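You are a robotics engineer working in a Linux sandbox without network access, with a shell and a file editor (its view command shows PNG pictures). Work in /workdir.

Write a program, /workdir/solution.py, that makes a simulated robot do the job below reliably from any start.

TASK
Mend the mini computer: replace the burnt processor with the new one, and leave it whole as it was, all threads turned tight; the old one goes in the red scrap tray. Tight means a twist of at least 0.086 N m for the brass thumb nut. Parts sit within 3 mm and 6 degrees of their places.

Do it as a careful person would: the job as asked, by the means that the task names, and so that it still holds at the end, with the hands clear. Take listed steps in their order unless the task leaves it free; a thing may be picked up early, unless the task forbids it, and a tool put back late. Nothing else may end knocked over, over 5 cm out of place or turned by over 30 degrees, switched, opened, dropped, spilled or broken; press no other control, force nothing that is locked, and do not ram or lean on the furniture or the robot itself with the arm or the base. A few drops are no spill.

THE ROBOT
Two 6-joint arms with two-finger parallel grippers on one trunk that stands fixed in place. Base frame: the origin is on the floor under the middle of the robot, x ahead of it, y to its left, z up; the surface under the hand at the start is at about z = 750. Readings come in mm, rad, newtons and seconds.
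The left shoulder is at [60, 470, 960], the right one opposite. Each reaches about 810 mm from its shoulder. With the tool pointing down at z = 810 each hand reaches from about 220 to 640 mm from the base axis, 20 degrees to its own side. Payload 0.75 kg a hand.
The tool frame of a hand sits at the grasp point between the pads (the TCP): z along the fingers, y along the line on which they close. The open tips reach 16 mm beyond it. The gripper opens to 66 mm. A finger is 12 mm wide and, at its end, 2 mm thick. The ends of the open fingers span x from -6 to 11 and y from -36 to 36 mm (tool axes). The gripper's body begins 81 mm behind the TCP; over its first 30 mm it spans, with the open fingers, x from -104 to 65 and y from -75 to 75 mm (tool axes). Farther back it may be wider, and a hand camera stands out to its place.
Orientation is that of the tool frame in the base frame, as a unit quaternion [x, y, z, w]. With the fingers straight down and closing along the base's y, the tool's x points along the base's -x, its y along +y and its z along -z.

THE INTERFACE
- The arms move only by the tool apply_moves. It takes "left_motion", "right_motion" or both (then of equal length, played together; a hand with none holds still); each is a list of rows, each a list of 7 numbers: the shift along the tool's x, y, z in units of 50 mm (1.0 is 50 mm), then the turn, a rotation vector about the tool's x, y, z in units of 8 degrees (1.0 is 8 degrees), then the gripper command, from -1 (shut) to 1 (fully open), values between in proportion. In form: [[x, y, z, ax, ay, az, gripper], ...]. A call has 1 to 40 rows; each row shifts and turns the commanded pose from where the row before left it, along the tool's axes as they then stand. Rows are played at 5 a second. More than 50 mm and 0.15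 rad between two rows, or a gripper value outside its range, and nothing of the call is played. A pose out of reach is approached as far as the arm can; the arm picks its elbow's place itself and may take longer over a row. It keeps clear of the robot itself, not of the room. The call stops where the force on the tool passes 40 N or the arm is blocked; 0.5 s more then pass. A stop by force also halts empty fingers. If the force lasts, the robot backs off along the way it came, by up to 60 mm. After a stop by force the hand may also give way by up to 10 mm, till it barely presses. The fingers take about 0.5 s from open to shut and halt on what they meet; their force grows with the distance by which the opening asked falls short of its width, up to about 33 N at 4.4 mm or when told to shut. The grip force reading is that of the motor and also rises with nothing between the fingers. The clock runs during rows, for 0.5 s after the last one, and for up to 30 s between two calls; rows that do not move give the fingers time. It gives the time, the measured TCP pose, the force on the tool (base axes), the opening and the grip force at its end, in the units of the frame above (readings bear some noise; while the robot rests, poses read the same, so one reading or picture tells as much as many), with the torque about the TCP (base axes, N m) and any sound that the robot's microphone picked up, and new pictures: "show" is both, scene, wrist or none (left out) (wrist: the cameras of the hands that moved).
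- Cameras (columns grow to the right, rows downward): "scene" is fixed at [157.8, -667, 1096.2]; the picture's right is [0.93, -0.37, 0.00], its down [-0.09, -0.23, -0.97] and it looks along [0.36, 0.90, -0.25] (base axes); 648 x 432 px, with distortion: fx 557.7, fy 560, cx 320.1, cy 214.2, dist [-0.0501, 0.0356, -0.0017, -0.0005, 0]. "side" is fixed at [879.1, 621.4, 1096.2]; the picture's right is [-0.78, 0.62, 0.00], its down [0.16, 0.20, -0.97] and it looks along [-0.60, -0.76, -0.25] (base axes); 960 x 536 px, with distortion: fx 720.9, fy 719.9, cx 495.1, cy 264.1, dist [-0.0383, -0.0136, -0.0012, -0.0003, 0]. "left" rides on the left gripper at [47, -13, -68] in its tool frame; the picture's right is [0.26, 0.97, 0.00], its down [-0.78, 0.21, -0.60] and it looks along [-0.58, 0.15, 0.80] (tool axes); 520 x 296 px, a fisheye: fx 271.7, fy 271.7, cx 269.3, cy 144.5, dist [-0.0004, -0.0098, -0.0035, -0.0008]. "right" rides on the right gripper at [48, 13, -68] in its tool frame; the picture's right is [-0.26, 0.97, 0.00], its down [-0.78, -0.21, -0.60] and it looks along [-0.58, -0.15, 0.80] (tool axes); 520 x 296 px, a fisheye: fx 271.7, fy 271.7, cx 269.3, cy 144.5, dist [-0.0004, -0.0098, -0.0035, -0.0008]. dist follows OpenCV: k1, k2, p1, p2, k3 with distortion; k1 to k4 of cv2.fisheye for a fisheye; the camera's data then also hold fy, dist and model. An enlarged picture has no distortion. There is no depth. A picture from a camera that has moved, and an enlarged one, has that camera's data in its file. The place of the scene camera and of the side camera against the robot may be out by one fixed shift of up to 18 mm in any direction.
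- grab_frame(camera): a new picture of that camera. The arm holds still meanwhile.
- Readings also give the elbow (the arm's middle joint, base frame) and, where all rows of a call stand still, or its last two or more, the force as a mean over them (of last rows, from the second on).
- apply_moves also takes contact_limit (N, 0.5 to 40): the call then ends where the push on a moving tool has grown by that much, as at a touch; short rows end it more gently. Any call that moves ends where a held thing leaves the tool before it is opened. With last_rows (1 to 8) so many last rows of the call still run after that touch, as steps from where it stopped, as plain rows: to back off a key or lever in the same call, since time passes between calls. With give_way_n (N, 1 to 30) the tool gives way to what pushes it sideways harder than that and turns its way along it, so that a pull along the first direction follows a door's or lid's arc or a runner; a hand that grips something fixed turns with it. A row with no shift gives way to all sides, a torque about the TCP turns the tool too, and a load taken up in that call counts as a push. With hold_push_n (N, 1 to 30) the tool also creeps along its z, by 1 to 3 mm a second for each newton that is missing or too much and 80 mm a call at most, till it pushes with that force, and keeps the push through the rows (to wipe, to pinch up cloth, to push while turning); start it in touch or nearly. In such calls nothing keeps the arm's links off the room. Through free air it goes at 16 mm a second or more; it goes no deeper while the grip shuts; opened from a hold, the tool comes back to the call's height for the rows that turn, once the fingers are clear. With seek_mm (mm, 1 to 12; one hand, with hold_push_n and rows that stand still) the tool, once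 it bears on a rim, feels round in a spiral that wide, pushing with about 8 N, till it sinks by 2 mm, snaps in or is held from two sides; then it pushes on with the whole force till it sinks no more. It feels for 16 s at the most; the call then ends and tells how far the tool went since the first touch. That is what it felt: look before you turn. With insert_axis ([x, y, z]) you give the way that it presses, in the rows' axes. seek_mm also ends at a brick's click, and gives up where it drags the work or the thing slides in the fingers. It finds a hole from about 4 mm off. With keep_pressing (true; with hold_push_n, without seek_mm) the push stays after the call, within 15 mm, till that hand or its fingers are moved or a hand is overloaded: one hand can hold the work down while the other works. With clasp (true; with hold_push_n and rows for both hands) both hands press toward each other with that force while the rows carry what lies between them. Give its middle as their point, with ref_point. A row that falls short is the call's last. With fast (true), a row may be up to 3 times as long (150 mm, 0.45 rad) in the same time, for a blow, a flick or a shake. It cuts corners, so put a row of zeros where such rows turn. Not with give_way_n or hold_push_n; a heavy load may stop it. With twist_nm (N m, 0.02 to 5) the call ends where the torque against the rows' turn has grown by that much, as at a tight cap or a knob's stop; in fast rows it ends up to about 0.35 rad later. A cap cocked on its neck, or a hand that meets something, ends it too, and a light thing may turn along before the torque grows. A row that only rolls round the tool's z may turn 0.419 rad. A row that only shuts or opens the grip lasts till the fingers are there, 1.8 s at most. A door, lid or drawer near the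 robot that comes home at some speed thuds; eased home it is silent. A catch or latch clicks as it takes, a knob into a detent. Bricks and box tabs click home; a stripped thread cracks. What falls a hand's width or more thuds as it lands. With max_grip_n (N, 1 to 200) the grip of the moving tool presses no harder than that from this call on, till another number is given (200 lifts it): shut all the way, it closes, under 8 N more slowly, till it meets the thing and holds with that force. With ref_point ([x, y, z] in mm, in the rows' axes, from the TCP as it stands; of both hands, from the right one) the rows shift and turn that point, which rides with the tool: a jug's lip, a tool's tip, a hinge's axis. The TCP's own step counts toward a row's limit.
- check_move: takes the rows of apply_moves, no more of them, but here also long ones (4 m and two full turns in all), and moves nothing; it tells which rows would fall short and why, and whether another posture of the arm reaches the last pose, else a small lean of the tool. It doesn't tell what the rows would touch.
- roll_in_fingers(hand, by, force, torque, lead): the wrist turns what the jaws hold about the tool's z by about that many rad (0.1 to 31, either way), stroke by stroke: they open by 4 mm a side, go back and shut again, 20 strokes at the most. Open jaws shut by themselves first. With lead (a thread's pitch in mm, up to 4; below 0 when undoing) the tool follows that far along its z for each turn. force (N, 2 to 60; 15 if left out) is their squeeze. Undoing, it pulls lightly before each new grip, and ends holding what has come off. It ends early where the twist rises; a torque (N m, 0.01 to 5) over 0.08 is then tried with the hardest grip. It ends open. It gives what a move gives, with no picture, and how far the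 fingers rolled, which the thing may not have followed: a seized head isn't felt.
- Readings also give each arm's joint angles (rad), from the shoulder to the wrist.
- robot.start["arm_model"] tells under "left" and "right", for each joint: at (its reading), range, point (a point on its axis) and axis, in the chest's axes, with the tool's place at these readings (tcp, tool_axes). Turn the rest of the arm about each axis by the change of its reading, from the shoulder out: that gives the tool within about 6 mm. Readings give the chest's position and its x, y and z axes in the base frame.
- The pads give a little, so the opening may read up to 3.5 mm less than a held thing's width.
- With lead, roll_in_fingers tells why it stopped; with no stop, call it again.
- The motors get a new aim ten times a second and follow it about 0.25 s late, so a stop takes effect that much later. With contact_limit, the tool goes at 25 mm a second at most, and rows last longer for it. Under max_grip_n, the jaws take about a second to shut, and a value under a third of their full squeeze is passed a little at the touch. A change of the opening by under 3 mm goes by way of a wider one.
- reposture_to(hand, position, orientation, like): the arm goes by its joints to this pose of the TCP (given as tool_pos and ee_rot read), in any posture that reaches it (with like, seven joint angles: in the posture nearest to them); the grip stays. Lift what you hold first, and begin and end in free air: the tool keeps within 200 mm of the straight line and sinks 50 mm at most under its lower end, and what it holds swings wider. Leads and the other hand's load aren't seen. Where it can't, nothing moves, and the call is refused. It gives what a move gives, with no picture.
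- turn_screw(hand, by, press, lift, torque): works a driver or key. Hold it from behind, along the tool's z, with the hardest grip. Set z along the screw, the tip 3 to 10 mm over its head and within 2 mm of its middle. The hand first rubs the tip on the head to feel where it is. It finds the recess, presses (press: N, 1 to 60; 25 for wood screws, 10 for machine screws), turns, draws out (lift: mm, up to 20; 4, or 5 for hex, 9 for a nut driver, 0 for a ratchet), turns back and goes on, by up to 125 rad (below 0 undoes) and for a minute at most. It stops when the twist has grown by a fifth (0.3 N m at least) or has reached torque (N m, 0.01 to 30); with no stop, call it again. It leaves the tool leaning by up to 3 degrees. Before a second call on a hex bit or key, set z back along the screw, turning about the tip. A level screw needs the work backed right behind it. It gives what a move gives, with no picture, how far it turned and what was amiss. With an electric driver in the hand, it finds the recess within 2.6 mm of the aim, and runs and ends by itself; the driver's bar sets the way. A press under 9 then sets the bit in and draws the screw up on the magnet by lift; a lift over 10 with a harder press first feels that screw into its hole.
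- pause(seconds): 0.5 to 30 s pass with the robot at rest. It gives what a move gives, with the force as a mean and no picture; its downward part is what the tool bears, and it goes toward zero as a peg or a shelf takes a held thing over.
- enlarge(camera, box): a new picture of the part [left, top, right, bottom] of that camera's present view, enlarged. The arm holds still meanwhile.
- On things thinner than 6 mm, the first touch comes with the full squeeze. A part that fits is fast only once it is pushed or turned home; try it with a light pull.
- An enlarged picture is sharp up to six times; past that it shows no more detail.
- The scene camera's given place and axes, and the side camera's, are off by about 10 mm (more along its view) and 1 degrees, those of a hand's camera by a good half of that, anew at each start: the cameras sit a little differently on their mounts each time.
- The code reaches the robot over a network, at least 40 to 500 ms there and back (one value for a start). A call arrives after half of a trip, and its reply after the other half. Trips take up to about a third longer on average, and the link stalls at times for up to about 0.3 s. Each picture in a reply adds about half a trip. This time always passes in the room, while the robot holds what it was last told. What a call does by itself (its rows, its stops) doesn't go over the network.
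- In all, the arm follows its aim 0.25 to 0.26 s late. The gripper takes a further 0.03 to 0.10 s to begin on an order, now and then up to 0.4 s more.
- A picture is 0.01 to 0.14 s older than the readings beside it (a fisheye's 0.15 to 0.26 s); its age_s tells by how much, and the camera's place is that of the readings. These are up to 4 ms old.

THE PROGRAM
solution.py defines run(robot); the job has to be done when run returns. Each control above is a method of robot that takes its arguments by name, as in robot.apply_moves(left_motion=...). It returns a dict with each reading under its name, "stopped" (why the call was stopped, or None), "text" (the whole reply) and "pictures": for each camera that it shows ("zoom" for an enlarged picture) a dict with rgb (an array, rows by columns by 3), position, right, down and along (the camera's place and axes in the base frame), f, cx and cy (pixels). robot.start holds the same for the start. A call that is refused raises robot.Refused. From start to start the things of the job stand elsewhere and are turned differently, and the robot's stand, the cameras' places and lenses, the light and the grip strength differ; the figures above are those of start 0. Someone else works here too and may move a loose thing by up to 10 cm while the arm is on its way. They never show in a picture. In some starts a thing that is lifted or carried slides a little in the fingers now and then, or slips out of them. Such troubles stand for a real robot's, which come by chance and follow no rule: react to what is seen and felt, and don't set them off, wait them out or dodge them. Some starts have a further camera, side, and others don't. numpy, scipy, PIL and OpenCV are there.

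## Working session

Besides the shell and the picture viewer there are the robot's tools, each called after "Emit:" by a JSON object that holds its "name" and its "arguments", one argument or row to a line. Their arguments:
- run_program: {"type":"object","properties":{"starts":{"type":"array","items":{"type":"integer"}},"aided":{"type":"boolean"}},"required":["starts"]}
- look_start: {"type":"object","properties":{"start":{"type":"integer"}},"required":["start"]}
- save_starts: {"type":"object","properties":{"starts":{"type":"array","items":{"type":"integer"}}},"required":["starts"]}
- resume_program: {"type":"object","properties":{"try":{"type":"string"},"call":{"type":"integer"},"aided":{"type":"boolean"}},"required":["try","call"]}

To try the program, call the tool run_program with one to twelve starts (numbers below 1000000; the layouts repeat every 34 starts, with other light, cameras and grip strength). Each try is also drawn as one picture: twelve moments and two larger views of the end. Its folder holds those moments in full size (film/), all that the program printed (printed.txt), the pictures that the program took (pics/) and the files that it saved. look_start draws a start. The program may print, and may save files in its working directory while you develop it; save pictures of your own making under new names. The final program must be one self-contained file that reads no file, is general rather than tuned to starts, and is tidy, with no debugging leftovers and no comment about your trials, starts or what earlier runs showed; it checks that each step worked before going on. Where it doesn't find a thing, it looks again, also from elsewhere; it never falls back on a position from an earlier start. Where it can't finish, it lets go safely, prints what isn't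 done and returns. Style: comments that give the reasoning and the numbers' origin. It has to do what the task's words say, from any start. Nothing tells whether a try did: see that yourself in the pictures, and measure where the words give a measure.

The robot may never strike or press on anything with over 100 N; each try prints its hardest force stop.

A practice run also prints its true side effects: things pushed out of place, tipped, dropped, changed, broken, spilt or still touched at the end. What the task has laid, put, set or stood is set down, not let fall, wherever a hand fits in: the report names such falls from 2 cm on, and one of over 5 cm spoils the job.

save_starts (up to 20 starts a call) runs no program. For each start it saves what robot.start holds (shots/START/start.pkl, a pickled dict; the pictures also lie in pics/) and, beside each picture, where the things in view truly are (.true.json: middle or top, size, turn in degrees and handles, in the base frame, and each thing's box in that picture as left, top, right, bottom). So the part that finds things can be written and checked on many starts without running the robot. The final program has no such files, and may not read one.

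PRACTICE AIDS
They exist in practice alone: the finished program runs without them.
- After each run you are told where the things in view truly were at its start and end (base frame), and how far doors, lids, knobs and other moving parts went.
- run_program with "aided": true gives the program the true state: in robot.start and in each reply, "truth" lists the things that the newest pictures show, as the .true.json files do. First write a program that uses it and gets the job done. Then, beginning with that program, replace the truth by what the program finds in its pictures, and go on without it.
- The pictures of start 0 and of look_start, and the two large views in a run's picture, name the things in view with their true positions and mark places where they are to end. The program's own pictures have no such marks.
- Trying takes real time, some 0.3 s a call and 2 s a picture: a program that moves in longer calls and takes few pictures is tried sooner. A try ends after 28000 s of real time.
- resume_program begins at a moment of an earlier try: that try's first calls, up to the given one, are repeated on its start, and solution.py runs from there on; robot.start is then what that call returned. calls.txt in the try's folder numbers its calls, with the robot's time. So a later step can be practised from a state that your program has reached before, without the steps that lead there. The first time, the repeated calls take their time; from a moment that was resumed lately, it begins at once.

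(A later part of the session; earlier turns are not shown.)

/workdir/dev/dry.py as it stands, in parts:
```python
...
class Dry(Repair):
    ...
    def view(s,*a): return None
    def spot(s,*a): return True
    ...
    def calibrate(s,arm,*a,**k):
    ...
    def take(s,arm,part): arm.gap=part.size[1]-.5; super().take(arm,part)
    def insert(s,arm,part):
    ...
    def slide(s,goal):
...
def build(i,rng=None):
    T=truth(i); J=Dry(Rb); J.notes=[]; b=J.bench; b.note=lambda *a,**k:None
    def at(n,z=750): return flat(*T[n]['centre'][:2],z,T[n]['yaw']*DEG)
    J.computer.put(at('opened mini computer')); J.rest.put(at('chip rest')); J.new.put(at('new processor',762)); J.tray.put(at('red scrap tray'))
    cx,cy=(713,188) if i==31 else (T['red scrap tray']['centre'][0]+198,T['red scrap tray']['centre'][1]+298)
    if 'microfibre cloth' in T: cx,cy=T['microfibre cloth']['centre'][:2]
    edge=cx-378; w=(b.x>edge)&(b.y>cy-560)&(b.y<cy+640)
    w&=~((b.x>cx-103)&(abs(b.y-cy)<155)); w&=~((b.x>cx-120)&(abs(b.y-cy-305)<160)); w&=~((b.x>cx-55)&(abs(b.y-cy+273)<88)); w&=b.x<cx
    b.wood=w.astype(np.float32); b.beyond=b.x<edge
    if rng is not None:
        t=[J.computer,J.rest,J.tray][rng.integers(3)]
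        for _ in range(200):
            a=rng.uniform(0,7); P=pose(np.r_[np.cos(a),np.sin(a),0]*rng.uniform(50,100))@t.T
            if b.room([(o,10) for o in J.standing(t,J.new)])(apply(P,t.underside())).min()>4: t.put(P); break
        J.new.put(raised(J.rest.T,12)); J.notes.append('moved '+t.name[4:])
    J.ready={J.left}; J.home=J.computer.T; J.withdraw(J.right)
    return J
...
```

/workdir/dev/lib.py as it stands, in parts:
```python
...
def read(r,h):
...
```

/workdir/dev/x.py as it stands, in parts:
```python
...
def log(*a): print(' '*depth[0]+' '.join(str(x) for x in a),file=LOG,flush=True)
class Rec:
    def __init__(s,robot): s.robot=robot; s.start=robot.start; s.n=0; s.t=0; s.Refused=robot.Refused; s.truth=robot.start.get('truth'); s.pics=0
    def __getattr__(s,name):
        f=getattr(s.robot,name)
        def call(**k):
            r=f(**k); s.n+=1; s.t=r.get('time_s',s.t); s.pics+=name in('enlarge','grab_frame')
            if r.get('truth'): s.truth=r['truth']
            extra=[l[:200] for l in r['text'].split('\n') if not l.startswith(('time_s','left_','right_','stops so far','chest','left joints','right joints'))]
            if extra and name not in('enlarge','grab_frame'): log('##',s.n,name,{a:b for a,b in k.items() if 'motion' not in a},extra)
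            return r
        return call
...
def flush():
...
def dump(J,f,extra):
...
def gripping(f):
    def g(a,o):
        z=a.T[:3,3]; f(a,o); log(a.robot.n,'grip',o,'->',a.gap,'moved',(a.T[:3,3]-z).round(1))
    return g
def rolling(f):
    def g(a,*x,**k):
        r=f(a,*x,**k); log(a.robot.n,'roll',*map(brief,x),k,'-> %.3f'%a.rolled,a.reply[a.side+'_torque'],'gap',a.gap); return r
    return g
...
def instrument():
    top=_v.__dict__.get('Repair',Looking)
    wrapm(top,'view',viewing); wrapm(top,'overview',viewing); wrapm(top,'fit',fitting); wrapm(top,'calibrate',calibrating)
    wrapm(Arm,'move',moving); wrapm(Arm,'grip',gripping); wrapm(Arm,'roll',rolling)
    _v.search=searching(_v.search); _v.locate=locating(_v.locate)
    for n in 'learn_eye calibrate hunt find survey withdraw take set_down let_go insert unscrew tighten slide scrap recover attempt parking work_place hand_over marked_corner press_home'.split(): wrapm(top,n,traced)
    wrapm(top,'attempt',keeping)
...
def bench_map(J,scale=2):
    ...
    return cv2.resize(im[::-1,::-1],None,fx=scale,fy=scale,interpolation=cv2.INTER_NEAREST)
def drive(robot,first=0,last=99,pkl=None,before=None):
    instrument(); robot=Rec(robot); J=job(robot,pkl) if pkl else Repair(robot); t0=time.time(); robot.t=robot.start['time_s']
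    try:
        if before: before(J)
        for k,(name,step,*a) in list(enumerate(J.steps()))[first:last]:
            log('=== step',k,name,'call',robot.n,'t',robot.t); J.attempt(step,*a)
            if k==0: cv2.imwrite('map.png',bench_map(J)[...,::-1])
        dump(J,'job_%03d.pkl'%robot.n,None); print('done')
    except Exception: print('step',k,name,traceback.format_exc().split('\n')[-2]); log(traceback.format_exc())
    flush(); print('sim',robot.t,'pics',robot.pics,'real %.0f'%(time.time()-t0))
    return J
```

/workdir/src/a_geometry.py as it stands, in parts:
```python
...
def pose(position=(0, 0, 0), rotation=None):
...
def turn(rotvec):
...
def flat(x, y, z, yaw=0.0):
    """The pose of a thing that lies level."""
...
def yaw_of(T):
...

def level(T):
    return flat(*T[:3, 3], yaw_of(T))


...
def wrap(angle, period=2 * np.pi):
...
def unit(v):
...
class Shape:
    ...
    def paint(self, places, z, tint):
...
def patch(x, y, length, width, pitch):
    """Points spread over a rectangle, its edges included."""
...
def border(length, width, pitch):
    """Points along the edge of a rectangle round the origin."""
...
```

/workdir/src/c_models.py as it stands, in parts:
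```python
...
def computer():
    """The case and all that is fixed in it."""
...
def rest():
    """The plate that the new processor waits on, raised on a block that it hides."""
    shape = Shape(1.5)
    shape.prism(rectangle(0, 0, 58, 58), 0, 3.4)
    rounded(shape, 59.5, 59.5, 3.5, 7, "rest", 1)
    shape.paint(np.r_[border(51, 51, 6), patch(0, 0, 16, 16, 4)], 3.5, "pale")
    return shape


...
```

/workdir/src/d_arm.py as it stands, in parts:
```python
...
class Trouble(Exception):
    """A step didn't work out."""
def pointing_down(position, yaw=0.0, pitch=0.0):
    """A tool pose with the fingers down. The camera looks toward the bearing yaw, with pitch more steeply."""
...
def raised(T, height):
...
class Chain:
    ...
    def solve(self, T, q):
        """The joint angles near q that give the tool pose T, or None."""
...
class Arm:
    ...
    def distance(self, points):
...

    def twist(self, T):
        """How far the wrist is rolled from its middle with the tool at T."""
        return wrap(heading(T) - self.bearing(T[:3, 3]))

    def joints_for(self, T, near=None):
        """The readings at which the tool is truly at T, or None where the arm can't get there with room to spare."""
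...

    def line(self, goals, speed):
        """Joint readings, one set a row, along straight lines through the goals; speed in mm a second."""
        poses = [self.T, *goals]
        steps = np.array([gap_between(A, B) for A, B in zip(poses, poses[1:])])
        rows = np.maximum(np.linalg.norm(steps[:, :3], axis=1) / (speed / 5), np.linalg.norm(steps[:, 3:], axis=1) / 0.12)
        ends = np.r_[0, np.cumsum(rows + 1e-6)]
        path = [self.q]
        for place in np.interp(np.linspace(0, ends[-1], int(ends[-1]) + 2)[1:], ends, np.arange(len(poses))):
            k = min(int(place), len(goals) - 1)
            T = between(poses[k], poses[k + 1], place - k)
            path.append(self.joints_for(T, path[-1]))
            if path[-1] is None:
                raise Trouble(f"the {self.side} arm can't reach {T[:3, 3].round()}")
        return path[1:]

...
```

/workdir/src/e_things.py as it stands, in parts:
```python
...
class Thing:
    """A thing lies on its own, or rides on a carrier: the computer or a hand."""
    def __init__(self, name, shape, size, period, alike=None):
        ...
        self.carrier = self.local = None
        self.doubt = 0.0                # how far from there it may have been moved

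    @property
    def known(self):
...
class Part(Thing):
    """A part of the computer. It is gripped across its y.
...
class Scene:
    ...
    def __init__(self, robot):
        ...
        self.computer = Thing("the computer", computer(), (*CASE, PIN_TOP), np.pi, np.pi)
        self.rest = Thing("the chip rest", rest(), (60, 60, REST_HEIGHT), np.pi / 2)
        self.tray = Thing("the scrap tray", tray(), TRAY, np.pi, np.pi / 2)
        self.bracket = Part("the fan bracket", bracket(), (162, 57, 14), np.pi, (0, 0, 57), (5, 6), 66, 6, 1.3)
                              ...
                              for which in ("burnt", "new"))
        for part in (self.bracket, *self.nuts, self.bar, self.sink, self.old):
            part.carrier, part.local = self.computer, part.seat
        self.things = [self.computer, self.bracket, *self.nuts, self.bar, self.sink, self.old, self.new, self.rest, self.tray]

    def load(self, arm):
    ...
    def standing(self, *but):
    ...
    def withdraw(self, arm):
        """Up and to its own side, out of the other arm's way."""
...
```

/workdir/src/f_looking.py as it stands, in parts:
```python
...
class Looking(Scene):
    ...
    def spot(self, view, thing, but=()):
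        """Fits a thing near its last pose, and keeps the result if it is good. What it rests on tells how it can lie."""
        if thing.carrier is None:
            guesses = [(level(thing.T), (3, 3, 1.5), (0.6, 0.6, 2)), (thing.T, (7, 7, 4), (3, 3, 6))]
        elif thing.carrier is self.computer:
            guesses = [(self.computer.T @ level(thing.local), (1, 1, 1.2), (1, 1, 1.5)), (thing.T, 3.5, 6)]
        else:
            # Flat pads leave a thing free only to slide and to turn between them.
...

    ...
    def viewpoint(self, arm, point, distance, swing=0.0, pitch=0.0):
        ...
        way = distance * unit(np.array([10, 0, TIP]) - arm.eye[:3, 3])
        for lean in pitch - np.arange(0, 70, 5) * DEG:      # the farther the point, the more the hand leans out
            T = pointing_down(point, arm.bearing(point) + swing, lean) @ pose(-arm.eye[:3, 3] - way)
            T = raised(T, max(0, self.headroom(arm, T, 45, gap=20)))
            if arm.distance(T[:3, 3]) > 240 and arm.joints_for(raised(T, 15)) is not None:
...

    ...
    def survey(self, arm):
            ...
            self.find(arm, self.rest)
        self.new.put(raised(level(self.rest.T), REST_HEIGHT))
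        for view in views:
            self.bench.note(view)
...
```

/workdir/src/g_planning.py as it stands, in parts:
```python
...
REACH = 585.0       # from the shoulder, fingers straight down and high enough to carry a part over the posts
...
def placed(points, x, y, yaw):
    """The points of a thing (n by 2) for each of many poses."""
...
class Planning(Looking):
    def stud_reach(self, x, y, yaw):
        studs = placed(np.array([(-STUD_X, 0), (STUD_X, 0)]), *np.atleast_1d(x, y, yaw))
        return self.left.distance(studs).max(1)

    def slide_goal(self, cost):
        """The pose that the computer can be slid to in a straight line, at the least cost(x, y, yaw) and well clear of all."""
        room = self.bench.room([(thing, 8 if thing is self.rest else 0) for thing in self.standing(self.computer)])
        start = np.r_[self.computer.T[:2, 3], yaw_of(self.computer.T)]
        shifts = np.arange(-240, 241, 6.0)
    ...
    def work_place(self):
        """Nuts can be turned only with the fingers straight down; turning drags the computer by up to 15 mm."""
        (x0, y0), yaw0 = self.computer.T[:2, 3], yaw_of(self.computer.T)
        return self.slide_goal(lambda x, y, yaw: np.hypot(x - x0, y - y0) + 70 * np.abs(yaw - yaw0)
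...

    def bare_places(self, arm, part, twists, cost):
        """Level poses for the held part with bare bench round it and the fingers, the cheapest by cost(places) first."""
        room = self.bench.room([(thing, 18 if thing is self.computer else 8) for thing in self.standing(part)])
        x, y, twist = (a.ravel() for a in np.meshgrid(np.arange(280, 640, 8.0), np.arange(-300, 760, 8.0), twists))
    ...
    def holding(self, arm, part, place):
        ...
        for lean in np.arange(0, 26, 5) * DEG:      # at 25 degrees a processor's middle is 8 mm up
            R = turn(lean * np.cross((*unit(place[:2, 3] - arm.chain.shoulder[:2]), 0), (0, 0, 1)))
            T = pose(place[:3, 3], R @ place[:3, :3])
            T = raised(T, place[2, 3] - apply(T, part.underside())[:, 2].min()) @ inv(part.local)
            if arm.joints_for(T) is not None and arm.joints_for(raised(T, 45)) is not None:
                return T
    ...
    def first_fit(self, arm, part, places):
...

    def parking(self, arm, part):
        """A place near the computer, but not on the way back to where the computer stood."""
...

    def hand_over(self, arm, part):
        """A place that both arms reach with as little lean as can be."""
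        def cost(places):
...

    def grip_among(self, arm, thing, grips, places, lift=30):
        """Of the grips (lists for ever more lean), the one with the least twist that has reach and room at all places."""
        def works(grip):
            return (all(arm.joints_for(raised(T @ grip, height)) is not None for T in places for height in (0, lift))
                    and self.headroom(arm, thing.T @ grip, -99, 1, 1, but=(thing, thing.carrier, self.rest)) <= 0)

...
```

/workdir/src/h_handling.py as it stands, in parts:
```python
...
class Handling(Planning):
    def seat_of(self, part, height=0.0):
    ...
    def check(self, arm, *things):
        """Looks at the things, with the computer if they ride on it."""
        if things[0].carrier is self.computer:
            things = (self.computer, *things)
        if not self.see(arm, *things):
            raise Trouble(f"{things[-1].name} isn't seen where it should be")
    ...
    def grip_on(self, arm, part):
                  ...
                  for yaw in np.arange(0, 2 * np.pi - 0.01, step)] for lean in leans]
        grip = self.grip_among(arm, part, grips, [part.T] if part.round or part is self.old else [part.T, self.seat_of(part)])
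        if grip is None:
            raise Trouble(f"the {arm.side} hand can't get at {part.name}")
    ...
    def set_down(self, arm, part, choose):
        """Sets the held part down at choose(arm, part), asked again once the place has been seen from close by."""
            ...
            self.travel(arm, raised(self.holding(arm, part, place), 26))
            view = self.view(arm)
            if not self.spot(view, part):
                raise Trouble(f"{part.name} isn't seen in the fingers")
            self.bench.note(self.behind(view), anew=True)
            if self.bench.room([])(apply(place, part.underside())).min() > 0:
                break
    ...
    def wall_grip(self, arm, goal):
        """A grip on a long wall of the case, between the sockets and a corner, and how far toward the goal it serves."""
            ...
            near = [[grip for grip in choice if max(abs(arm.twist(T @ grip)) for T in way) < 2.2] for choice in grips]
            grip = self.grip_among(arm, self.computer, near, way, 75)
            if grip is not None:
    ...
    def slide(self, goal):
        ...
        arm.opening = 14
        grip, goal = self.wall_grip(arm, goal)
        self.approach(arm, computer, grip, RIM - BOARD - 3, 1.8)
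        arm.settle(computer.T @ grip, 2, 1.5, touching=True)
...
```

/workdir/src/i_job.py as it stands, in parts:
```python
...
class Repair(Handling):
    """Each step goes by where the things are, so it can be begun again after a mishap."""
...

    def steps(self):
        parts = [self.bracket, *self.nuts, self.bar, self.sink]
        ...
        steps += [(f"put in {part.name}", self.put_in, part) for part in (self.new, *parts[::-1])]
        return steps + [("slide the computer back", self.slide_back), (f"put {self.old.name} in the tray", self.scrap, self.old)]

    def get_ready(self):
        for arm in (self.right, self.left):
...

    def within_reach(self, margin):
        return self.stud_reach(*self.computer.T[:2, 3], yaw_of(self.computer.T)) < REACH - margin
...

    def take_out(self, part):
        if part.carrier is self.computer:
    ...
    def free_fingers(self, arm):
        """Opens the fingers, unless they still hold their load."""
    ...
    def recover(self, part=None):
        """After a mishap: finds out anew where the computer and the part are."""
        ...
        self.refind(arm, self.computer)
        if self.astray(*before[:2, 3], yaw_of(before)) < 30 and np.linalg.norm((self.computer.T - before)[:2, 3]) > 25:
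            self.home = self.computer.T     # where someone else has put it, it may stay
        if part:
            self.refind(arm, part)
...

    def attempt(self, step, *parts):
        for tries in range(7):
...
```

View /tmp/m.png

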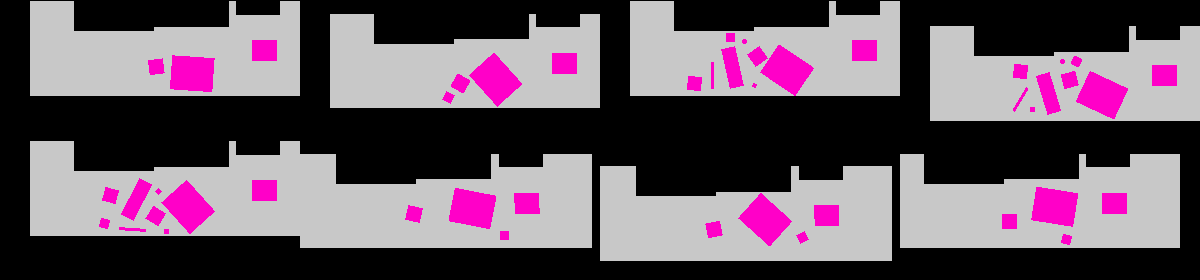

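```bash
cd /workdir; python - <<'E'
import json,glob
for f in sorted(glob.glob('shots/19/pics/*.true.json'))[:1]:
    d=json.load(open(f)); 
    for k,v in d.items():
        if k!='things': print(k,str(v)[:300])
    for t in d['things']: print({k:v for k,v in t.items() if k!='box'})
E
ls runs | tail -30; ls runs/024_start0 | grep -v '_v\.' | head -40
```

```text
time_s 0.0
{'name': 'opened mini computer', 'centre': [505.0, -80.0, 787.0], 'size': [170.0, 136.0, 75.0], 'yaw': -58.0, 'tilt': 0, 'foot_top_z': [750.0, 825.0]}
{'name': 'new processor', 'centre': [492.0, 168.0, 764.0], 'size': [38.0, 38.0, 4.0], 'yaw': -55.0, 'tilt': 0, 'foot_top_z': [762.0, 766.0]}
{'name': 'finned heat sink', 'centre': [505.0, -80.0, 786.0], 'size': [56.0, 56.0, 22.0], 'yaw': -58.0, 'tilt': 0, 'foot_top_z': [775.0, 797.0]}
{'name': 'blue clamp bar', 'centre': [505.0, -80.0, 800.0], 'size': [108.0, 12.0, 6.0], 'yaw': -58.0, 'tilt': 0, 'foot_top_z': [797.0, 803.0]}
{'name': 'brass thumb nut', 'centre': [480.0, -41.0, 809.0], 'size': [18.0, 17.0, 12.0], 'yaw': -58.0, 'tilt': 0, 'foot_top_z': [803.0, 815.0]}
{'name': 'brass thumb nut', 'centre': [530.0, -119.0, 809.0], 'size': [18.0, 17.0, 12.0], 'yaw': -58.0, 'tilt': 0, 'foot_top_z': [803.0, 815.0]}
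{'name': 'fan bracket', 'centre': [505.0, -80.0, 814.0], 'size': [162.0, 57.0, 15.0], 'yaw': -58.0, 'tilt': 0, 'foot_top_z': [807.0, 821.0]}
{'name': 'red scrap tray', 'top': [515.0, -260.0, 754.0], 'size': [88.0, 74.0], 'yaw': -90.0}
{'name': 'chip rest', 'centre': [492.0, 168.0, 756.0], 'size': [60.0, 60.0, 12.0], 'yaw': -55.0, 'tilt': 0, 'foot_top_z': [750.0, 762.0]}
{'name': 'red scrap tray', 'centre': [515.0, -260.0, 761.0], 'size': [100.0, 85.0, 22.0], 'yaw': -90.0, 'tilt': 0, 'foot_top_z': [750.0, 772.0]}
{'name': 'kitchen scale tare button', 'centre': [684.0, -290.0, 769.0], 'handles': [[684.0, -290.0, 771.0]], 'moves': 'slides', 'axis': [0.0, 0.0, -1.0], 'now': -0.0, 'shut_open': [0.0, 2.0]}
{'name': 'microfibre cloth', 'centre': [713.0, 38.0, 753.0], 'corners': [[808.0, -40.0, 753.0], [789.0, 136.0, 753.0], [612.0, 118.0, 753.0], [632.0, -58.0, 753.0]], 'top_z': 755.0}
011_start13
012_start13
013_start13
014_start13
015_start13
016_start13
017_start13
018_start13
019_start13
020_start13
021_start13
022_start13
023_start19
023_start3
023_start31
024_start0
024_start19
024_start3
024_start31
025_start19
025_start3
026_start15
026_start17
026_start19
027_start3
027_start31
027_start4
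028_start3
028_start31
028_start4
calls.txt
film
film.png
job_000.pkl
job_030.pkl
job_053.pkl
job_069.pkl
job_146.pkl
job_240.pkl
job_256.pkl
job_271.pkl
job_273.pkl
job_290.pkl
job_314.pkl
job_337.pkl
job_358.pkl
job_456.pkl
job_520.pkl
job_543.pkl
job_553.pkl
job_598.pkl
log.txt
map.png
pics
printed.txt
solution.py
```

```bash
cd /workdir; ls shots/19/pics; python dev/mont.py 2 1 shots/19/pics/000_scene.png shots/19/pics/000_right.png shots/19/pics/000_left.png runs/024_start19/map.png; python - <<'E'
import pickle,glob
for r in ('024_start0','024_start19'):
  fs=sorted(glob.glob('/workdir/runs/%s/*_v.pkl'%r))
  seen=None
  for f in fs:
    d=pickle.load(open(f,'rb'))
    for t in d['truth'] or []:
        if t['name']=='chip rest' and (t['centre'],t['yaw'])!=seen: seen=(t['centre'],t['yaw']); print(r,f[-9:],t)
E
```

```text
000_left.json
000_left.png
000_left.true.json
000_right.json
000_right.png
000_right.true.json
000_scene.json
000_scene.png
000_scene.true.json
000_side.json
000_side.png
000_side.true.json
024_start0 007_v.pkl {'name': 'chip rest', 'centre': [424.0, 281.0, 756.0], 'size': [60.0, 60.0, 12.0], 'yaw': -105.0, 'tilt': 0, 'foot_top_z': [750.0, 762.0]}
024_start0 300_v.pkl {'name': 'chip rest', 'centre': [423.0, 281.0, 756.0], 'size': [60.0, 60.0, 12.0], 'yaw': -105.0, 'tilt': 0, 'foot_top_z': [750.0, 762.0]}
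024_start19 007_v.pkl {'name': 'chip rest', 'centre': [492.0, 168.0, 756.0], 'size': [60.0, 60.0, 12.0], 'yaw': -55.0, 'tilt': 0, 'foot_top_z': [750.0, 762.0]}
```

View /tmp/m.png

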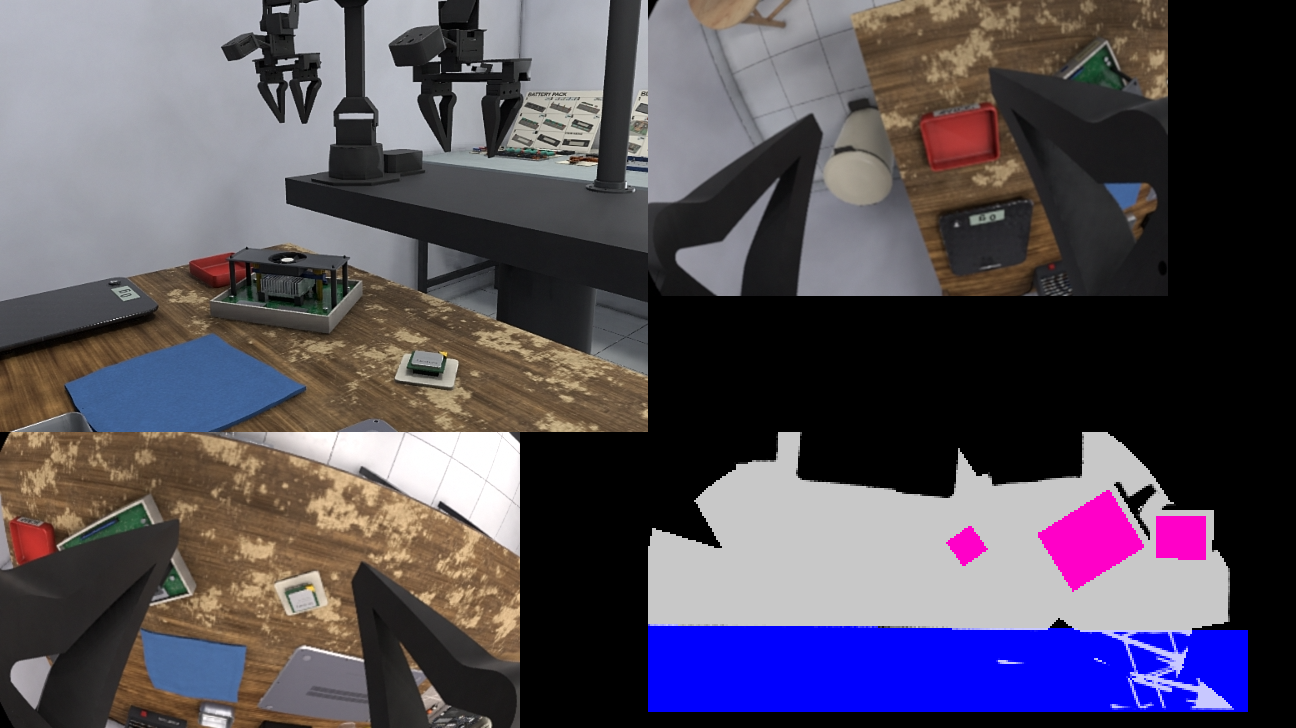

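```bash
cd /workdir; cp -r src /tmp/src_bak1; python - <<'E'
import re
def sub(f,a,b,n=1):
    s=open(f).read(); assert s.count(a)>=1,(f,a); assert n==0 or s.count(a)==n,(f,a,s.count(a)); open(f,'w').write(s.replace(a,b))
sub('src/f_looking.py','''        for lean in pitch - np.arange(0, 70, 5) * DEG:      # the farther the point, the more the hand leans out
            T = pointing_down(point, arm.bearing(point) + swing, lean) @ pose(-arm.eye[:3, 3] - way)
''','''        for lean in np.arange(0, 70, 5) * DEG:      # the farther the point, the more the hand leans out
            T = arm.leaning(pointing_down(point, arm.bearing(point) + swing, pitch), lean) @ pose(-arm.eye[:3, 3] - way)
''')
sub('src/d_arm.py','''    def twist(self, T):
''','''    def leaning(self, T, lean):
        """T tipped about its origin, its top toward the shoulder."""
        bearing = self.bearing(T[:3, 3])
        return pose(T[:3, 3], turn(lean * np.array([np.sin(bearing), -np.cos(bearing), 0])) @ T[:3, :3])

    def twist(self, T):
''')
sub('src/g_planning.py','''            R = turn(lean * np.cross((*unit(place[:2, 3] - arm.chain.shoulder[:2]), 0), (0, 0, 1)))
            T = pose(place[:3, 3], R @ place[:3, :3])
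''','''            T = arm.leaning(place, lean)
''')
E
cat > /tmp/d.py <<'E'
import sys; sys.path.insert(0,'/workdir/dev')
import dry, traceback
from dry import *
for i in map(int,sys.argv[1:]):
    J=build(i)
    try:
        for k,(name,step,*a) in enumerate(J.steps()):
            if k: step(*a)
        print(i,'ok',J.notes)
    except Trouble as e:
        print(i,J.notes,''.join(traceback.format_exc().split('\n  File')[-6:]))
        tb=sys.exc_info()[2]
        while tb.tb_next: tb=tb.tb_next
        L=tb.tb_frame.f_locals
        if 'path' in L: print(L['path'][-2],L['self'].chain.solve(L['T'],L['path'][-2]),L['self'].chain.limits.T)
E
python /tmp/d.py 17 21 26 4 5
```

```text
17 ['slide 120/-29']  "/tmp/d.py", line 8, in <module>
    if k: step(*a)
          ~~~~^^^^ "/workdir/src/i_job.py", line 67, in slide_back
    self.slide(self.slide_goal(lambda *place: 3 * self.astray(*place)))
    ~~~~~~~~~~^^^^^^^^^^^^^^^^^^^^^^^^^^^^^^^^^^^^^^^^^^^^^^^^^^^^^^^^^ "/workdir/dev/dry.py", line 29, in slide
    s.left.gap=3; a=s.computer.T; super().slide(goal); b=s.computer.T
                                  ~~~~~~~~~~~~~^^^^^^ "/workdir/src/h_handling.py", line 164, in slide
    arm.move(*[T @ inv(held) for T in way], speed=45, touching=True)
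    ~~~~~~~~^^^^^^^^^^^^^^^^^^^^^^^^^^^^^^^^^^^^^^^^^^^^^^^^^^^^^^^^ "/workdir/src/d_arm.py", line 208, in move
    self.insist(self.follow(self.line(goals, speed), **options))
                            ~~~~~~~~~^^^^^^^^^^^^^^ "/workdir/src/d_arm.py", line 152, in line
    raise Trouble(f"the {self.side} arm can't reach {T[:3, 3].round()}")
v.Trouble: the left arm can't reach [417. -12. 785.]

[ 0.93  1.13  0.61 -0.    1.4  -0.98] [ 0.93  1.21  0.45 -0.    1.48 -0.95] [[-3.05 -1.82  0.03 -3.05 -1.83 -3.05]
 [ 3.05  1.22  3.11  3.05  2.2   3.05]]
21 ok ['over 562 527']
26 ok ['over 551 530']
4 ok ['over 526 533']
5 ok []
```

```bash
cd /workdir; cat > dev/ed.py <<'E'
def sub(f,a,b,n=1):
    f='/workdir/'+(f if '/' in f else __import__('glob').glob('/workdir/src/'+f+'_*.py')[0][9:])
    s=open(f).read(); assert s.count(a)>=1,(f,a); assert n==0 or s.count(a)==n,(f,a,s.count(a)); open(f,'w').write(s.replace(a,b))
E
python - <<'E'
import sys; sys.path.insert(0,'/workdir/dev')
from ed import sub
# reach with spare
sub('d','''    def line(self, goals, speed):
''','''    def reaches(self, T, lift, spare=0):
        """Whether the tool gets to T and to lift above it, also spare farther out."""
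        T = pose((*spare * unit(T[:2, 3] - self.chain.shoulder[:2]), 0)) @ T
        return all(self.joints_for(raised(T, height)) is not None for height in (0, lift))

    def line(self, goals, speed):
''')
sub('g','if arm.joints_for(T) is not None and arm.joints_for(raised(T, 45)) is not None:','if arm.reaches(T, 45):')
sub('g','''    def grip_among(self, arm, thing, grips, places, lift=30):''','''    def grip_among(self, arm, thing, grips, places, lift=30, spare=0):''')
sub('g','''all(arm.joints_for(raised(T @ grip, height)) is not None for T in places for height in (0, lift))''','''all(arm.reaches(T @ grip, lift, spare) for T in places)''')
sub('g','but=(thing, thing.carrier, self.rest))','but=(thing, thing.carrier))')
sub('h','near, way, 75)','near, way, 75, 8)')
# the rest as a part that carries the new processor
sub('e','''        self.rest = Thing("the chip rest", rest(), (60, 60, REST_HEIGHT), np.pi / 2)
''','')
sub('e','''        for part in (self.bracket, *self.nuts, self.bar, self.sink, self.old):
            part.carrier, part.local = self.computer, part.seat
''','''        self.rest = Part("the chip rest", rest(), (60, 60, REST_HEIGHT + 4.4), np.pi / 2, (0, 0, 0), (0, 0), 66, 0, 0)
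        for part in (self.bracket, *self.nuts, self.bar, self.sink, self.old):
            part.carrier, part.local = self.computer, part.seat
        self.new.carrier, self.new.local = self.rest, flat(0, 0, REST_HEIGHT)
''')
sub('c','''    shape.paint(np.r_[border(51, 51, 6), patch(0, 0, 16, 16, 4)], 3.5, "pale")
''','''    shape.paint(border(51, 51, 6), 3.5, "pale")
''')
sub('f','''        self.new.put(raised(level(self.rest.T), REST_HEIGHT))
''','')
sub('f','''        elif thing.carrier is self.computer:
            guesses = [(self.computer.T @ level(thing.local), (1, 1, 1.2), (1, 1, 1.5)), (thing.T, 3.5, 6)]
''','''        elif isinstance(thing.carrier, Thing):
            guesses = [(thing.carrier.T @ level(thing.local), (1, 1, 1.2), (1, 1, 1.5)), (thing.T, 3.5, 6)]
''')
sub('f','''        view = self.view(arm)
        return all([self.spot(view, thing, things) for thing in things])
''','''        view = self.view(arm)
        if isinstance(things[0].carrier, Thing):
            things = (things[0].carrier, *things)
        return all([self.spot(view, thing, things) for thing in things])
''')
sub('h','''        """Looks at the things, with the computer if they ride on it."""
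        if things[0].carrier is self.computer:
            things = (self.computer, *things)
''','')
E
grep -n "self.home\|REST_HEIGHT" src/*.py dev/*.py
```

```text
src/c_models.py:150:REST_HEIGHT = 12.0
src/e_things.py:133:        self.rest = Part("the chip rest", rest(), (60, 60, REST_HEIGHT + 4.4), np.pi / 2, (0, 0, 0), (0, 0), 66, 0, 0)
src/e_things.py:136:        self.new.carrier, self.new.local = self.rest, flat(0, 0, REST_HEIGHT)
src/f_looking.py:145:        base = self.bench.height + (REST_HEIGHT / 2 if thing is self.new else 0)
src/g_planning.py:77:        way = np.linspace(self.computer.T[:2, 3], self.home[:2, 3], 5)
src/h_handling.py:55:        if chip and (seated or part.T[2, 3] < self.bench.height + REST_HEIGHT / 2):
src/i_job.py:14:        self.home = None        # where the computer stood
src/i_job.py:33:        self.home = self.computer.T
src/i_job.py:61:        return np.hypot(x - self.home[0, 3], y - self.home[1, 3]) + 2 * np.abs(wrap(yaw - yaw_of(self.home))) / DEG
src/i_job.py:196:            self.home = self.computer.T     # where someone else has put it, it may stay
```

```bash
cd /workdir; python - <<'E'
import sys; sys.path.insert(0,'/workdir/dev')
from ed import sub
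sub('g','but=(thing, thing.carrier))','but=(thing, thing.carrier, self.rest))')
sub('f','''        elif isinstance(thing.carrier, Thing):
            guesses = [(thing.carrier.T @ level(thing.local), (1, 1, 1.2), (1, 1, 1.5)), (thing.T, 3.5, 6)]
''','''        elif thing.carrier is self.computer:
            guesses = [(self.computer.T @ level(thing.local), (1, 1, 1.2), (1, 1, 1.5)), (thing.T, 3.5, 6)]
''')
sub('f','''        if thing.carrier is None:
            guesses''','''        if thing.carrier in (None, self.rest):
            guesses''')
sub('f','''        if isinstance(things[0].carrier, Thing):
            things = (things[0].carrier, *things)
''','''        if things[0].carrier is self.computer:
            things = (self.computer, *things)
''')
sub('f','''        return all([self.spot(view, thing, things) for thing in things])''','''        return all([self.spot(view, thing, things) for thing in things])''')
sub('e','''        self.doubt = 0.0                # how far from there it may have been moved
''','''        self.doubt = 0.0                # how far from there it may have been moved
        self.home = None                # where it stood at first
''')
# planning
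s=open('src/g_planning.py').read()
a=s.index('    def slide_goal('); b=s.index('    def bare_places(')
s=s[:a]+'''    def slide_goal(self, cost, but=()):
        """The pose that the computer can be slid to in a straight line, at the least cost(x, y, yaw) and well clear of all."""
        room = self.bench.room([(thing, 14 if thing is self.rest else 0) for thing in self.standing(self.computer, *but)])
        start = np.r_[self.computer.T[:2, 3], yaw_of(self.computer.T)]
        shifts = np.arange(-240, 241, 6.0)
        steps = np.stack(np.meshgrid(shifts, shifts, np.arange(-90, 91, 6) * DEG), -1).reshape(-1, 3)
        costs = cost(*(start + steps).T)
        cheap = np.argsort(costs)[:20000]
        steps, costs, outline = steps[cheap], costs[cheap], border(*CASE, 17)
        clearance = np.array([room(placed(outline, *(start + share * steps).T)).min(1) for share in np.linspace(0, 1, 8)])
        best = np.argmin(costs + 0.6 * (np.maximum(14 - clearance, 0) ** 2).sum(0))
        if clearance[:, best].min() < min(0, clearance[0, best] - 4):
            return self.computer.T
        x, y, yaw = start + steps[best]
        return flat(x, y, self.bench.height, yaw)

    def work_place(self, but=()):
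        """Nuts can be turned only with the fingers straight down; turning drags the computer by up to 15 mm."""
        (x0, y0), yaw0 = self.computer.T[:2, 3], yaw_of(self.computer.T)
        return self.slide_goal(lambda x, y, yaw: np.hypot(x - x0, y - y0) + 70 * np.abs(yaw - yaw0)
                               + 4 * np.maximum(self.stud_reach(x, y, yaw) - (REACH - 30), 0), but)

'''+s[b:]
a=s.index('    def parking('); b=s.index('    def hand_over(')
s=s[:a]+'''    def parking(self, arm, part, goal=None):
        """A place near the computer, but off its way to the goal, and off the ways back to where things stood."""
        ways = [(self.computer, self.computer.home if goal is None else goal, 120)]
        if part is not self.rest:
            ways.append((self.rest, self.rest.home, 45))

        def cost(places):
            apart = [np.linalg.norm(places[:, None] - np.linspace(thing.T[:2, 3], end[:2, 3], 5), axis=-1).min(1) - size
                     for thing, end, size in ways]
            reach = arm.distance(places)
            fine = (reach > 280) & (reach < REACH - 25) & (np.min(apart, 0) > part.size[0] / 2)
            return np.where(fine, apart[0] + 0.3 * reach, np.inf)

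        return self.first_fit(arm, part, self.bare_places(arm, part, np.arange(-80, 81, 20) * DEG, cost))

'''+s[b:]
open('src/g_planning.py','w').write(s)
sub('g','''    def stud_reach(self, x, y, yaw):
        studs = placed(np.array([(-STUD_X, 0), (STUD_X, 0)]), *np.atleast_1d(x, y, yaw))
''','''    def stud_reach(self, x, y, yaw):
        studs = placed(np.array([(-STUD_X, 0), (STUD_X, 0)]), *np.atleast_1d(x, y, yaw))
''')
sub('a','''def level(T):
''','''def place_of(T):
    return (*T[:2, 3], yaw_of(T))


def level(T):
''')
sub('g','start = np.r_[self.computer.T[:2, 3], yaw_of(self.computer.T)]','start = np.array(place_of(self.computer.T))')
sub('g','(x0, y0), yaw0 = self.computer.T[:2, 3], yaw_of(self.computer.T)','x0, y0, yaw0 = place_of(self.computer.T)')
# handling
sub('h','''        grip = self.grip_among(arm, part, grips, [part.T] if part.round or part is self.old else [part.T, self.seat_of(part)])
''','''        places = [part.T] if part.round or part in (self.old, self.rest) else [part.T, self.seat_of(part)]
        grip = self.grip_among(arm, part, grips, places)
''')
sub('h','''        if chip and (seated or part.T[2, 3] < self.bench.height + REST_HEIGHT / 2):
''','''        if part.grip[1] == 0 and (seated or part.T[2, 3] < self.bench.height + REST_HEIGHT / 2):
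''')
sub('h','''        grip, goal = self.wall_grip(arm, goal)
''','''        grip, goal = self.wall_grip(arm, goal)
''')
# job
sub('i','''        self.home = None        # where the computer stood
''','')
sub('i','''        self.home = self.computer.T

''','''        self.computer.home, self.rest.home = self.computer.T, self.rest.T

''')
s=open('src/i_job.py').read()
a=s.index('    def within_reach('); b=s.index('    def take_out(')
s=s[:a]+'''    def spare_reach(self, T):
        return REACH - self.stud_reach(*place_of(T))[0]

    def bring_near(self):
        """Slides the computer to where the left hand can turn both nuts. The chip rest may have to make way."""
        arm, start = self.left, self.computer.T
        for margin in (8, 4, 0, -4):
            if self.spare_reach(self.computer.T) > margin:
                break
            goal = self.work_place()
            if self.spare_reach(goal) < 20:
                better = self.work_place(but=[self.rest])
                if self.spare_reach(better) > self.spare_reach(goal) + 5:
                    goal = better
                    self.take(arm, self.rest)
                    self.set_down(arm, self.rest, lambda *both: self.parking(*both, better))
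            self.slide(goal)
        if np.linalg.norm(self.computer.T[:2, 3] - start[:2, 3]) > 60:
            self.calibrate(arm, 0.7)        # the arm's errors change with its posture
        if self.spare_reach(self.computer.T) < -8:
            raise Trouble("the computer can't be brought within reach")

    def astray(self, thing, *place):
        """How far a thing is (or would be, at the place) from where it stood, 1 degree counting as 2 mm."""
        (x, y, yaw), (x0, y0, yaw0) = place or place_of(thing.T), place_of(thing.home)
        return np.hypot(x - x0, y - y0) + 2 * np.abs(wrap(yaw - yaw0)) / DEG

    def slide_back(self):
        for near in (25, 30, 35, 45):
            if self.astray(self.computer) < near:
                return
            self.slide(self.slide_goal(lambda *place: 3 * self.astray(self.computer, *place)))
        raise Trouble("the computer isn't back in its place")

    def put_back(self, part):
        if self.astray(part) > 30:
            if part.carrier is not self.left:
                self.take(self.left, part)
            self.set_down(self.left, part, self.homing)

'''+s[b:]
open('src/i_job.py','w').write(s)
sub('i','''        if self.astray(*before[:2, 3], yaw_of(before)) < 30 and np.linalg.norm((self.computer.T - before)[:2, 3]) > 25:
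            self.home = self.computer.T     # where someone else has put it, it may stay
''','''        if self.astray(self.computer, *place_of(before)) < 30 and np.linalg.norm((self.computer.T - before)[:2, 3]) > 25:
            self.computer.home = self.computer.T        # where someone else has put it, it may stay
''')
sub('i','''        return steps + [("slide the computer back", self.slide_back), (f"put {self.old.name} in the tray", self.scrap, self.old)]
''','''        steps += [("slide the computer back", self.slide_back), ("put the chip rest back", self.put_back, self.rest)]
        return steps + [(f"put {self.old.name} in the tray", self.scrap, self.old)]
''')
sub('g','''    def bare_places(self, arm, part, twists, cost):
        """Level poses for the held part with bare bench round it and the fingers, the cheapest by cost(places) first."""
''','''    def bare_places(self, arm, part, twists, cost):
        """Level poses for the held part with bare bench round it and the fingers, the cheapest by cost(places) first."""
''')
sub('g','''    def hand_over(self, arm, part):
''','''    def homing(self, arm, part):
        """The bare place next to where the part stood, turned as it was."""
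        twist = arm.twist(level(part.home) @ inv(part.local))
        places = self.bare_places(arm, part, [twist], lambda places: 5 * np.linalg.norm(places - part.home[:2, 3], axis=1))
        return self.first_fit(arm, part, places)

    def hand_over(self, arm, part):
''')
sub('dev/dry.py','''J.new.put(at('new processor',762)); ''','')
sub('dev/dry.py','''        J.new.put(raised(J.rest.T,12)); J.notes''','''        J.notes''')
sub('dev/dry.py','J.home=J.computer.T;','J.computer.home=J.computer.T; J.rest.home=J.rest.T;')
sub('dev/dry.py','''    def hand_over(''','''    def homing(s,*a):
        p=super().homing(*a); s.notes.append('rest back %d'%s.astray(s.rest,*place_of(p))); return p
    def hand_over(''')
E
(timeout 560 python dev/dry.py 0 $(seq 0 2 33) > /tmp/a.txt 2>&1 & timeout 560 python dev/dry.py 0 $(seq 1 2 33) > /tmp/b.txt 2>&1; wait); sort -n /tmp/a.txt /tmp/b.txt | cut -c1-200
```

```text
0 ok ['slide 79/0', 'studs 549', 'slide 84/0', 'over 613 512'] 5s
1 ok ['slide 94/0', 'studs 550', 'slide 100/0', 'rest back 4', 'over 516 565'] 6s
2 ok ['slide 70/-36', 'studs 558', 'slide 64/35', 'over 523 558'] 5s
3 ok ['studs 569'] 4s
4 ok ['studs 521', 'over 526 533'] 4s
5 ok ['studs 510'] 4s
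6 ok ['studs 561', 'over 565 516'] 4s
7 ok ['slide 42/0', 'studs 551', 'slide 47/0', 'over 617 517'] 5s
8 ok ['slide 154/-23', 'studs 549', 'slide 159/24', 'rest back 3', 'over 524 610'] 6s
9 ok ['studs 476', 'over 565 487'] 4s
10 ok ['studs 571', 'over 616 622'] 4s
11 ok ['slide 38/-11', 'studs 560', 'slide 52/12', 'over 665 474'] 5s
12 ok ['slide 47/-23', 'studs 551', 'slide 52/23', 'over 568 505'] 4s
13 ok ['studs 521', 'over 566 472'] 4s
14 ok ['slide 94/17', 'studs 553', 'slide 88/-18', 'over 516 565'] 4s
15 ok ['slide 167/0', 'studs 551', 'slide 172/0', 'rest back 4', 'over 538 585'] 6s
16 ok ['slide 63/0', 'studs 550', 'slide 63/0', 'over 637 450'] 4s
17 ok ['slide 167/0', 'studs 548', 'slide 170/0', 'rest back 0', 'over 538 559'] 5s
18 ok ['slide 52/0', 'studs 548', 'slide 46/0', 'over 569 563'] 5s
19 ok ['slide 228/0', 'studs 550', 'slide 232/0', 'rest back 7', 'over 567 574'] 7s
20 ok ['studs 547', 'over 578 572'] 5s
21 ok ['studs 553'] 4s
22 ok ['slide 28/-35', 'studs 552', 'slide 36/36', 'over 569 563'] 6s
23 ok ['slide 37/0', 'studs 549', 'slide 37/0', 'over 572 578'] 5s
24 ok ['slide 42/0', 'studs 550', 'slide 47/0', 'over 465 573'] 5s
25 ok ['slide 116/0', 'studs 550', 'slide 122/0', 'rest back 3', 'over 494 558'] 5s
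26 ok ['studs 479', 'over 551 530'] 4s
27 ok ['studs 534', 'over 536 515'] 4s
28 ok ['slide 55/0', 'studs 551', 'slide 60/0', 'over 519 554'] 5s
29 ok ['studs 527', 'over 543 508'] 5s
30 ok ['slide 76/-17', 'studs 549', 'slide 76/18', 'over 613 512'] 6s
31 ok ['studs 463'] 4s
32 ok ['studs 568', 'over 437 603'] 5s
33 ok ['studs 517', 'over 543 508'] 4s
```

```bash
cd /workdir; python - <<'E'
import sys; sys.path.insert(0,'/workdir/dev')
from ed import sub
s=open('src/i_job.py').read()
a=s.index('    def steps('); b=s.index('    def get_ready(')
s=s[:a]+'''    def mending(self):
        parts = [self.bracket, *self.nuts, self.bar, self.sink]
        steps = [("find the computer and the new processor", self.get_ready), ("bring the computer within reach", self.bring_near)]
        steps += [(f"take out {part.name}", self.take_out, part) for part in parts]
        steps += [("note how the processor lies", self.note_corner, self.old), (f"take out {self.old.name}", self.take_out, self.old)]
        return steps + [(f"put in {part.name}", self.put_in, part) for part in (self.new, *parts[::-1])]

    def tidying(self):
        return [("slide the computer back", self.slide_back), ("put the chip rest back", self.put_back, self.rest),
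                (f"put {self.old.name} in the tray", self.scrap, self.old)]

'''+s[b:]
a=s.index('    def attempt(')
s=s[:a]+'''    def attempt(self, step, *parts, tries=7):
        """Tells whether the step was done. A ValueError is what numpy makes of a view that shows nothing to fit."""
        for done in range(tries):
            try:
                if done:
                    self.recover(*parts)
                step(*parts)
                return True
            except (Trouble, ValueError, self.robot.Refused) as trouble:
                print(f"Setback: {trouble}.")
        return False

    def stand_clear(self):
        """Sets down what the hand may still hold, and takes the hand away."""
        self.free_fingers(self.arm)
        if self.load(self.arm):
            self.set_down(self.arm, self.load(self.arm), self.parking)
        self.withdraw(self.arm)


def run(robot):
    job = Repair(robot)
    left = job.mending()
    while left and job.attempt(*left[0][1:]):
        del left[0]
    left += [step for step in job.tidying() if left or not job.attempt(*step[1:])]
    job.attempt(job.stand_clear, tries=3)
    print("Not done: " + "; ".join(name for name, *_ in left) + "." if left else "The computer is mended.")
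'''
open('src/i_job.py','w').write(s)
sub('i','''    left += [step for step in job.tidying() if left or not job.attempt(*step[1:])]
''','''    left = left + job.tidying() if left else [step for step in job.tidying() if not job.attempt(*step[1:])]
''')
sub('dev/dry.py','enumerate(J.steps())','enumerate(J.mending()+J.tidying())')
s=open('dev/x.py').read()
a=s.index('def drive(')
s=s[:a]+'''def loud(f):
    def g(*a,**k):
        try: return f(*a,**k)
        except Trouble: raise
        except Exception: log(traceback.format_exc()); raise
    g.__name__=f.__name__
    return g
def drive(robot,first=0,last=99,pkl=None,before=None):
    instrument(); robot=Rec(robot); J=job(robot,pkl) if pkl else Repair(robot); t0=time.time(); robot.t=robot.start['time_s']
    Repair.recover=loud(Repair.recover); k=name=None
    try:
        if before: before(J)
        for k,(name,step,*a) in list(enumerate(J.mending()+J.tidying()))[first:last]:
            log('=== step',k,name,'call',robot.n,'t',robot.t)
            if not J.attempt(loud(step),*a): print('FAILED',k,name); break
            if k==0: cv2.imwrite('map.png',bench_map(J)[...,::-1])
        else:
            if last==99: J.attempt(J.stand_clear,tries=3)
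            dump(J,'job_%03d.pkl'%robot.n,None); print('done')
    except Exception: print('step',k,name,traceback.format_exc().split('\\n')[-2]); log(traceback.format_exc())
    flush(); print('sim',robot.t,'pics',robot.pics,'real %.0f cpu %.0f'%(time.time()-t0,time.process_time()),'MB',__import__('resource').getrusage(0).ru_maxrss//1024)
    return J
'''
open('dev/x.py','w').write(s)
sub('dev/x.py','''            if r.get('truth'): s.truth=r['truth']
''','''            if r.get('truth'): s.truth=r['truth']; s.watch()
''')
sub('dev/x.py','''    def __getattr__(s,name):
''','''    last={}
    def watch(s):
        for t in s.truth:
            if 'centre' not in t or 'yaw' not in t or 'nut' in t['name']: continue
            c=np.array(t['centre']); o=s.last.get(t['name']); s.last[t['name']]=c
            if o is not None and np.linalg.norm(c-o)>25: log('TRUE',t['name'],o,'->',c,t['yaw'],t['tilt'])
    def __getattr__(s,name):
''')
sub('dev/x.py',"log(a.robot.n,'grip',o,'->',a.gap,","log(a.robot.n,'grip',o,'->',a.gap,a.reply[a.side+'_grasp_force'],")
sub('dev/x.py',"a.reply[a.side+'_torque'],'gap',a.gap)","a.reply[a.side+'_torque'],'res %.2f'%a.resistance,'gap',a.gap)")
sub('dev/x.py',"marked_corner press_home","marked_corner refind homing")
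E
cat > dev/build.py <<'E'
import glob,sys
s=''.join(open(f).read() for f in sorted(glob.glob('/workdir/src/[a-y]_*.py')))
open(sys.argv[1] if len(sys.argv)>1 else '/workdir/solution.py','w').write(s)
E
python dev/dry.py 0 19; python dev/build.py /tmp/sol.py; python -c "import runpy; runpy.run_path('/tmp/sol.py')"; wc /tmp/sol.py; cat solution.py; df -h /workdir | tail -1; du -sh runs/024_start0; free -m
```

```text
19 ok ['slide 228/0', 'studs 550', 'slide 232/0', 'rest back 7', 'over 567 574'] 7s
 1942 11799 95288 /tmp/sol.py
import sys; sys.path.insert(0,'/workdir/dev')
from x import *
def run(robot): drive(robot)
/dev/vda        252G  3.4G   78G   5% /
227M	runs/024_start0
               total        used        free      shared  buff/cache   available
Mem:            3984         371        3468          13         370        3613
Swap:              0           0           0
```

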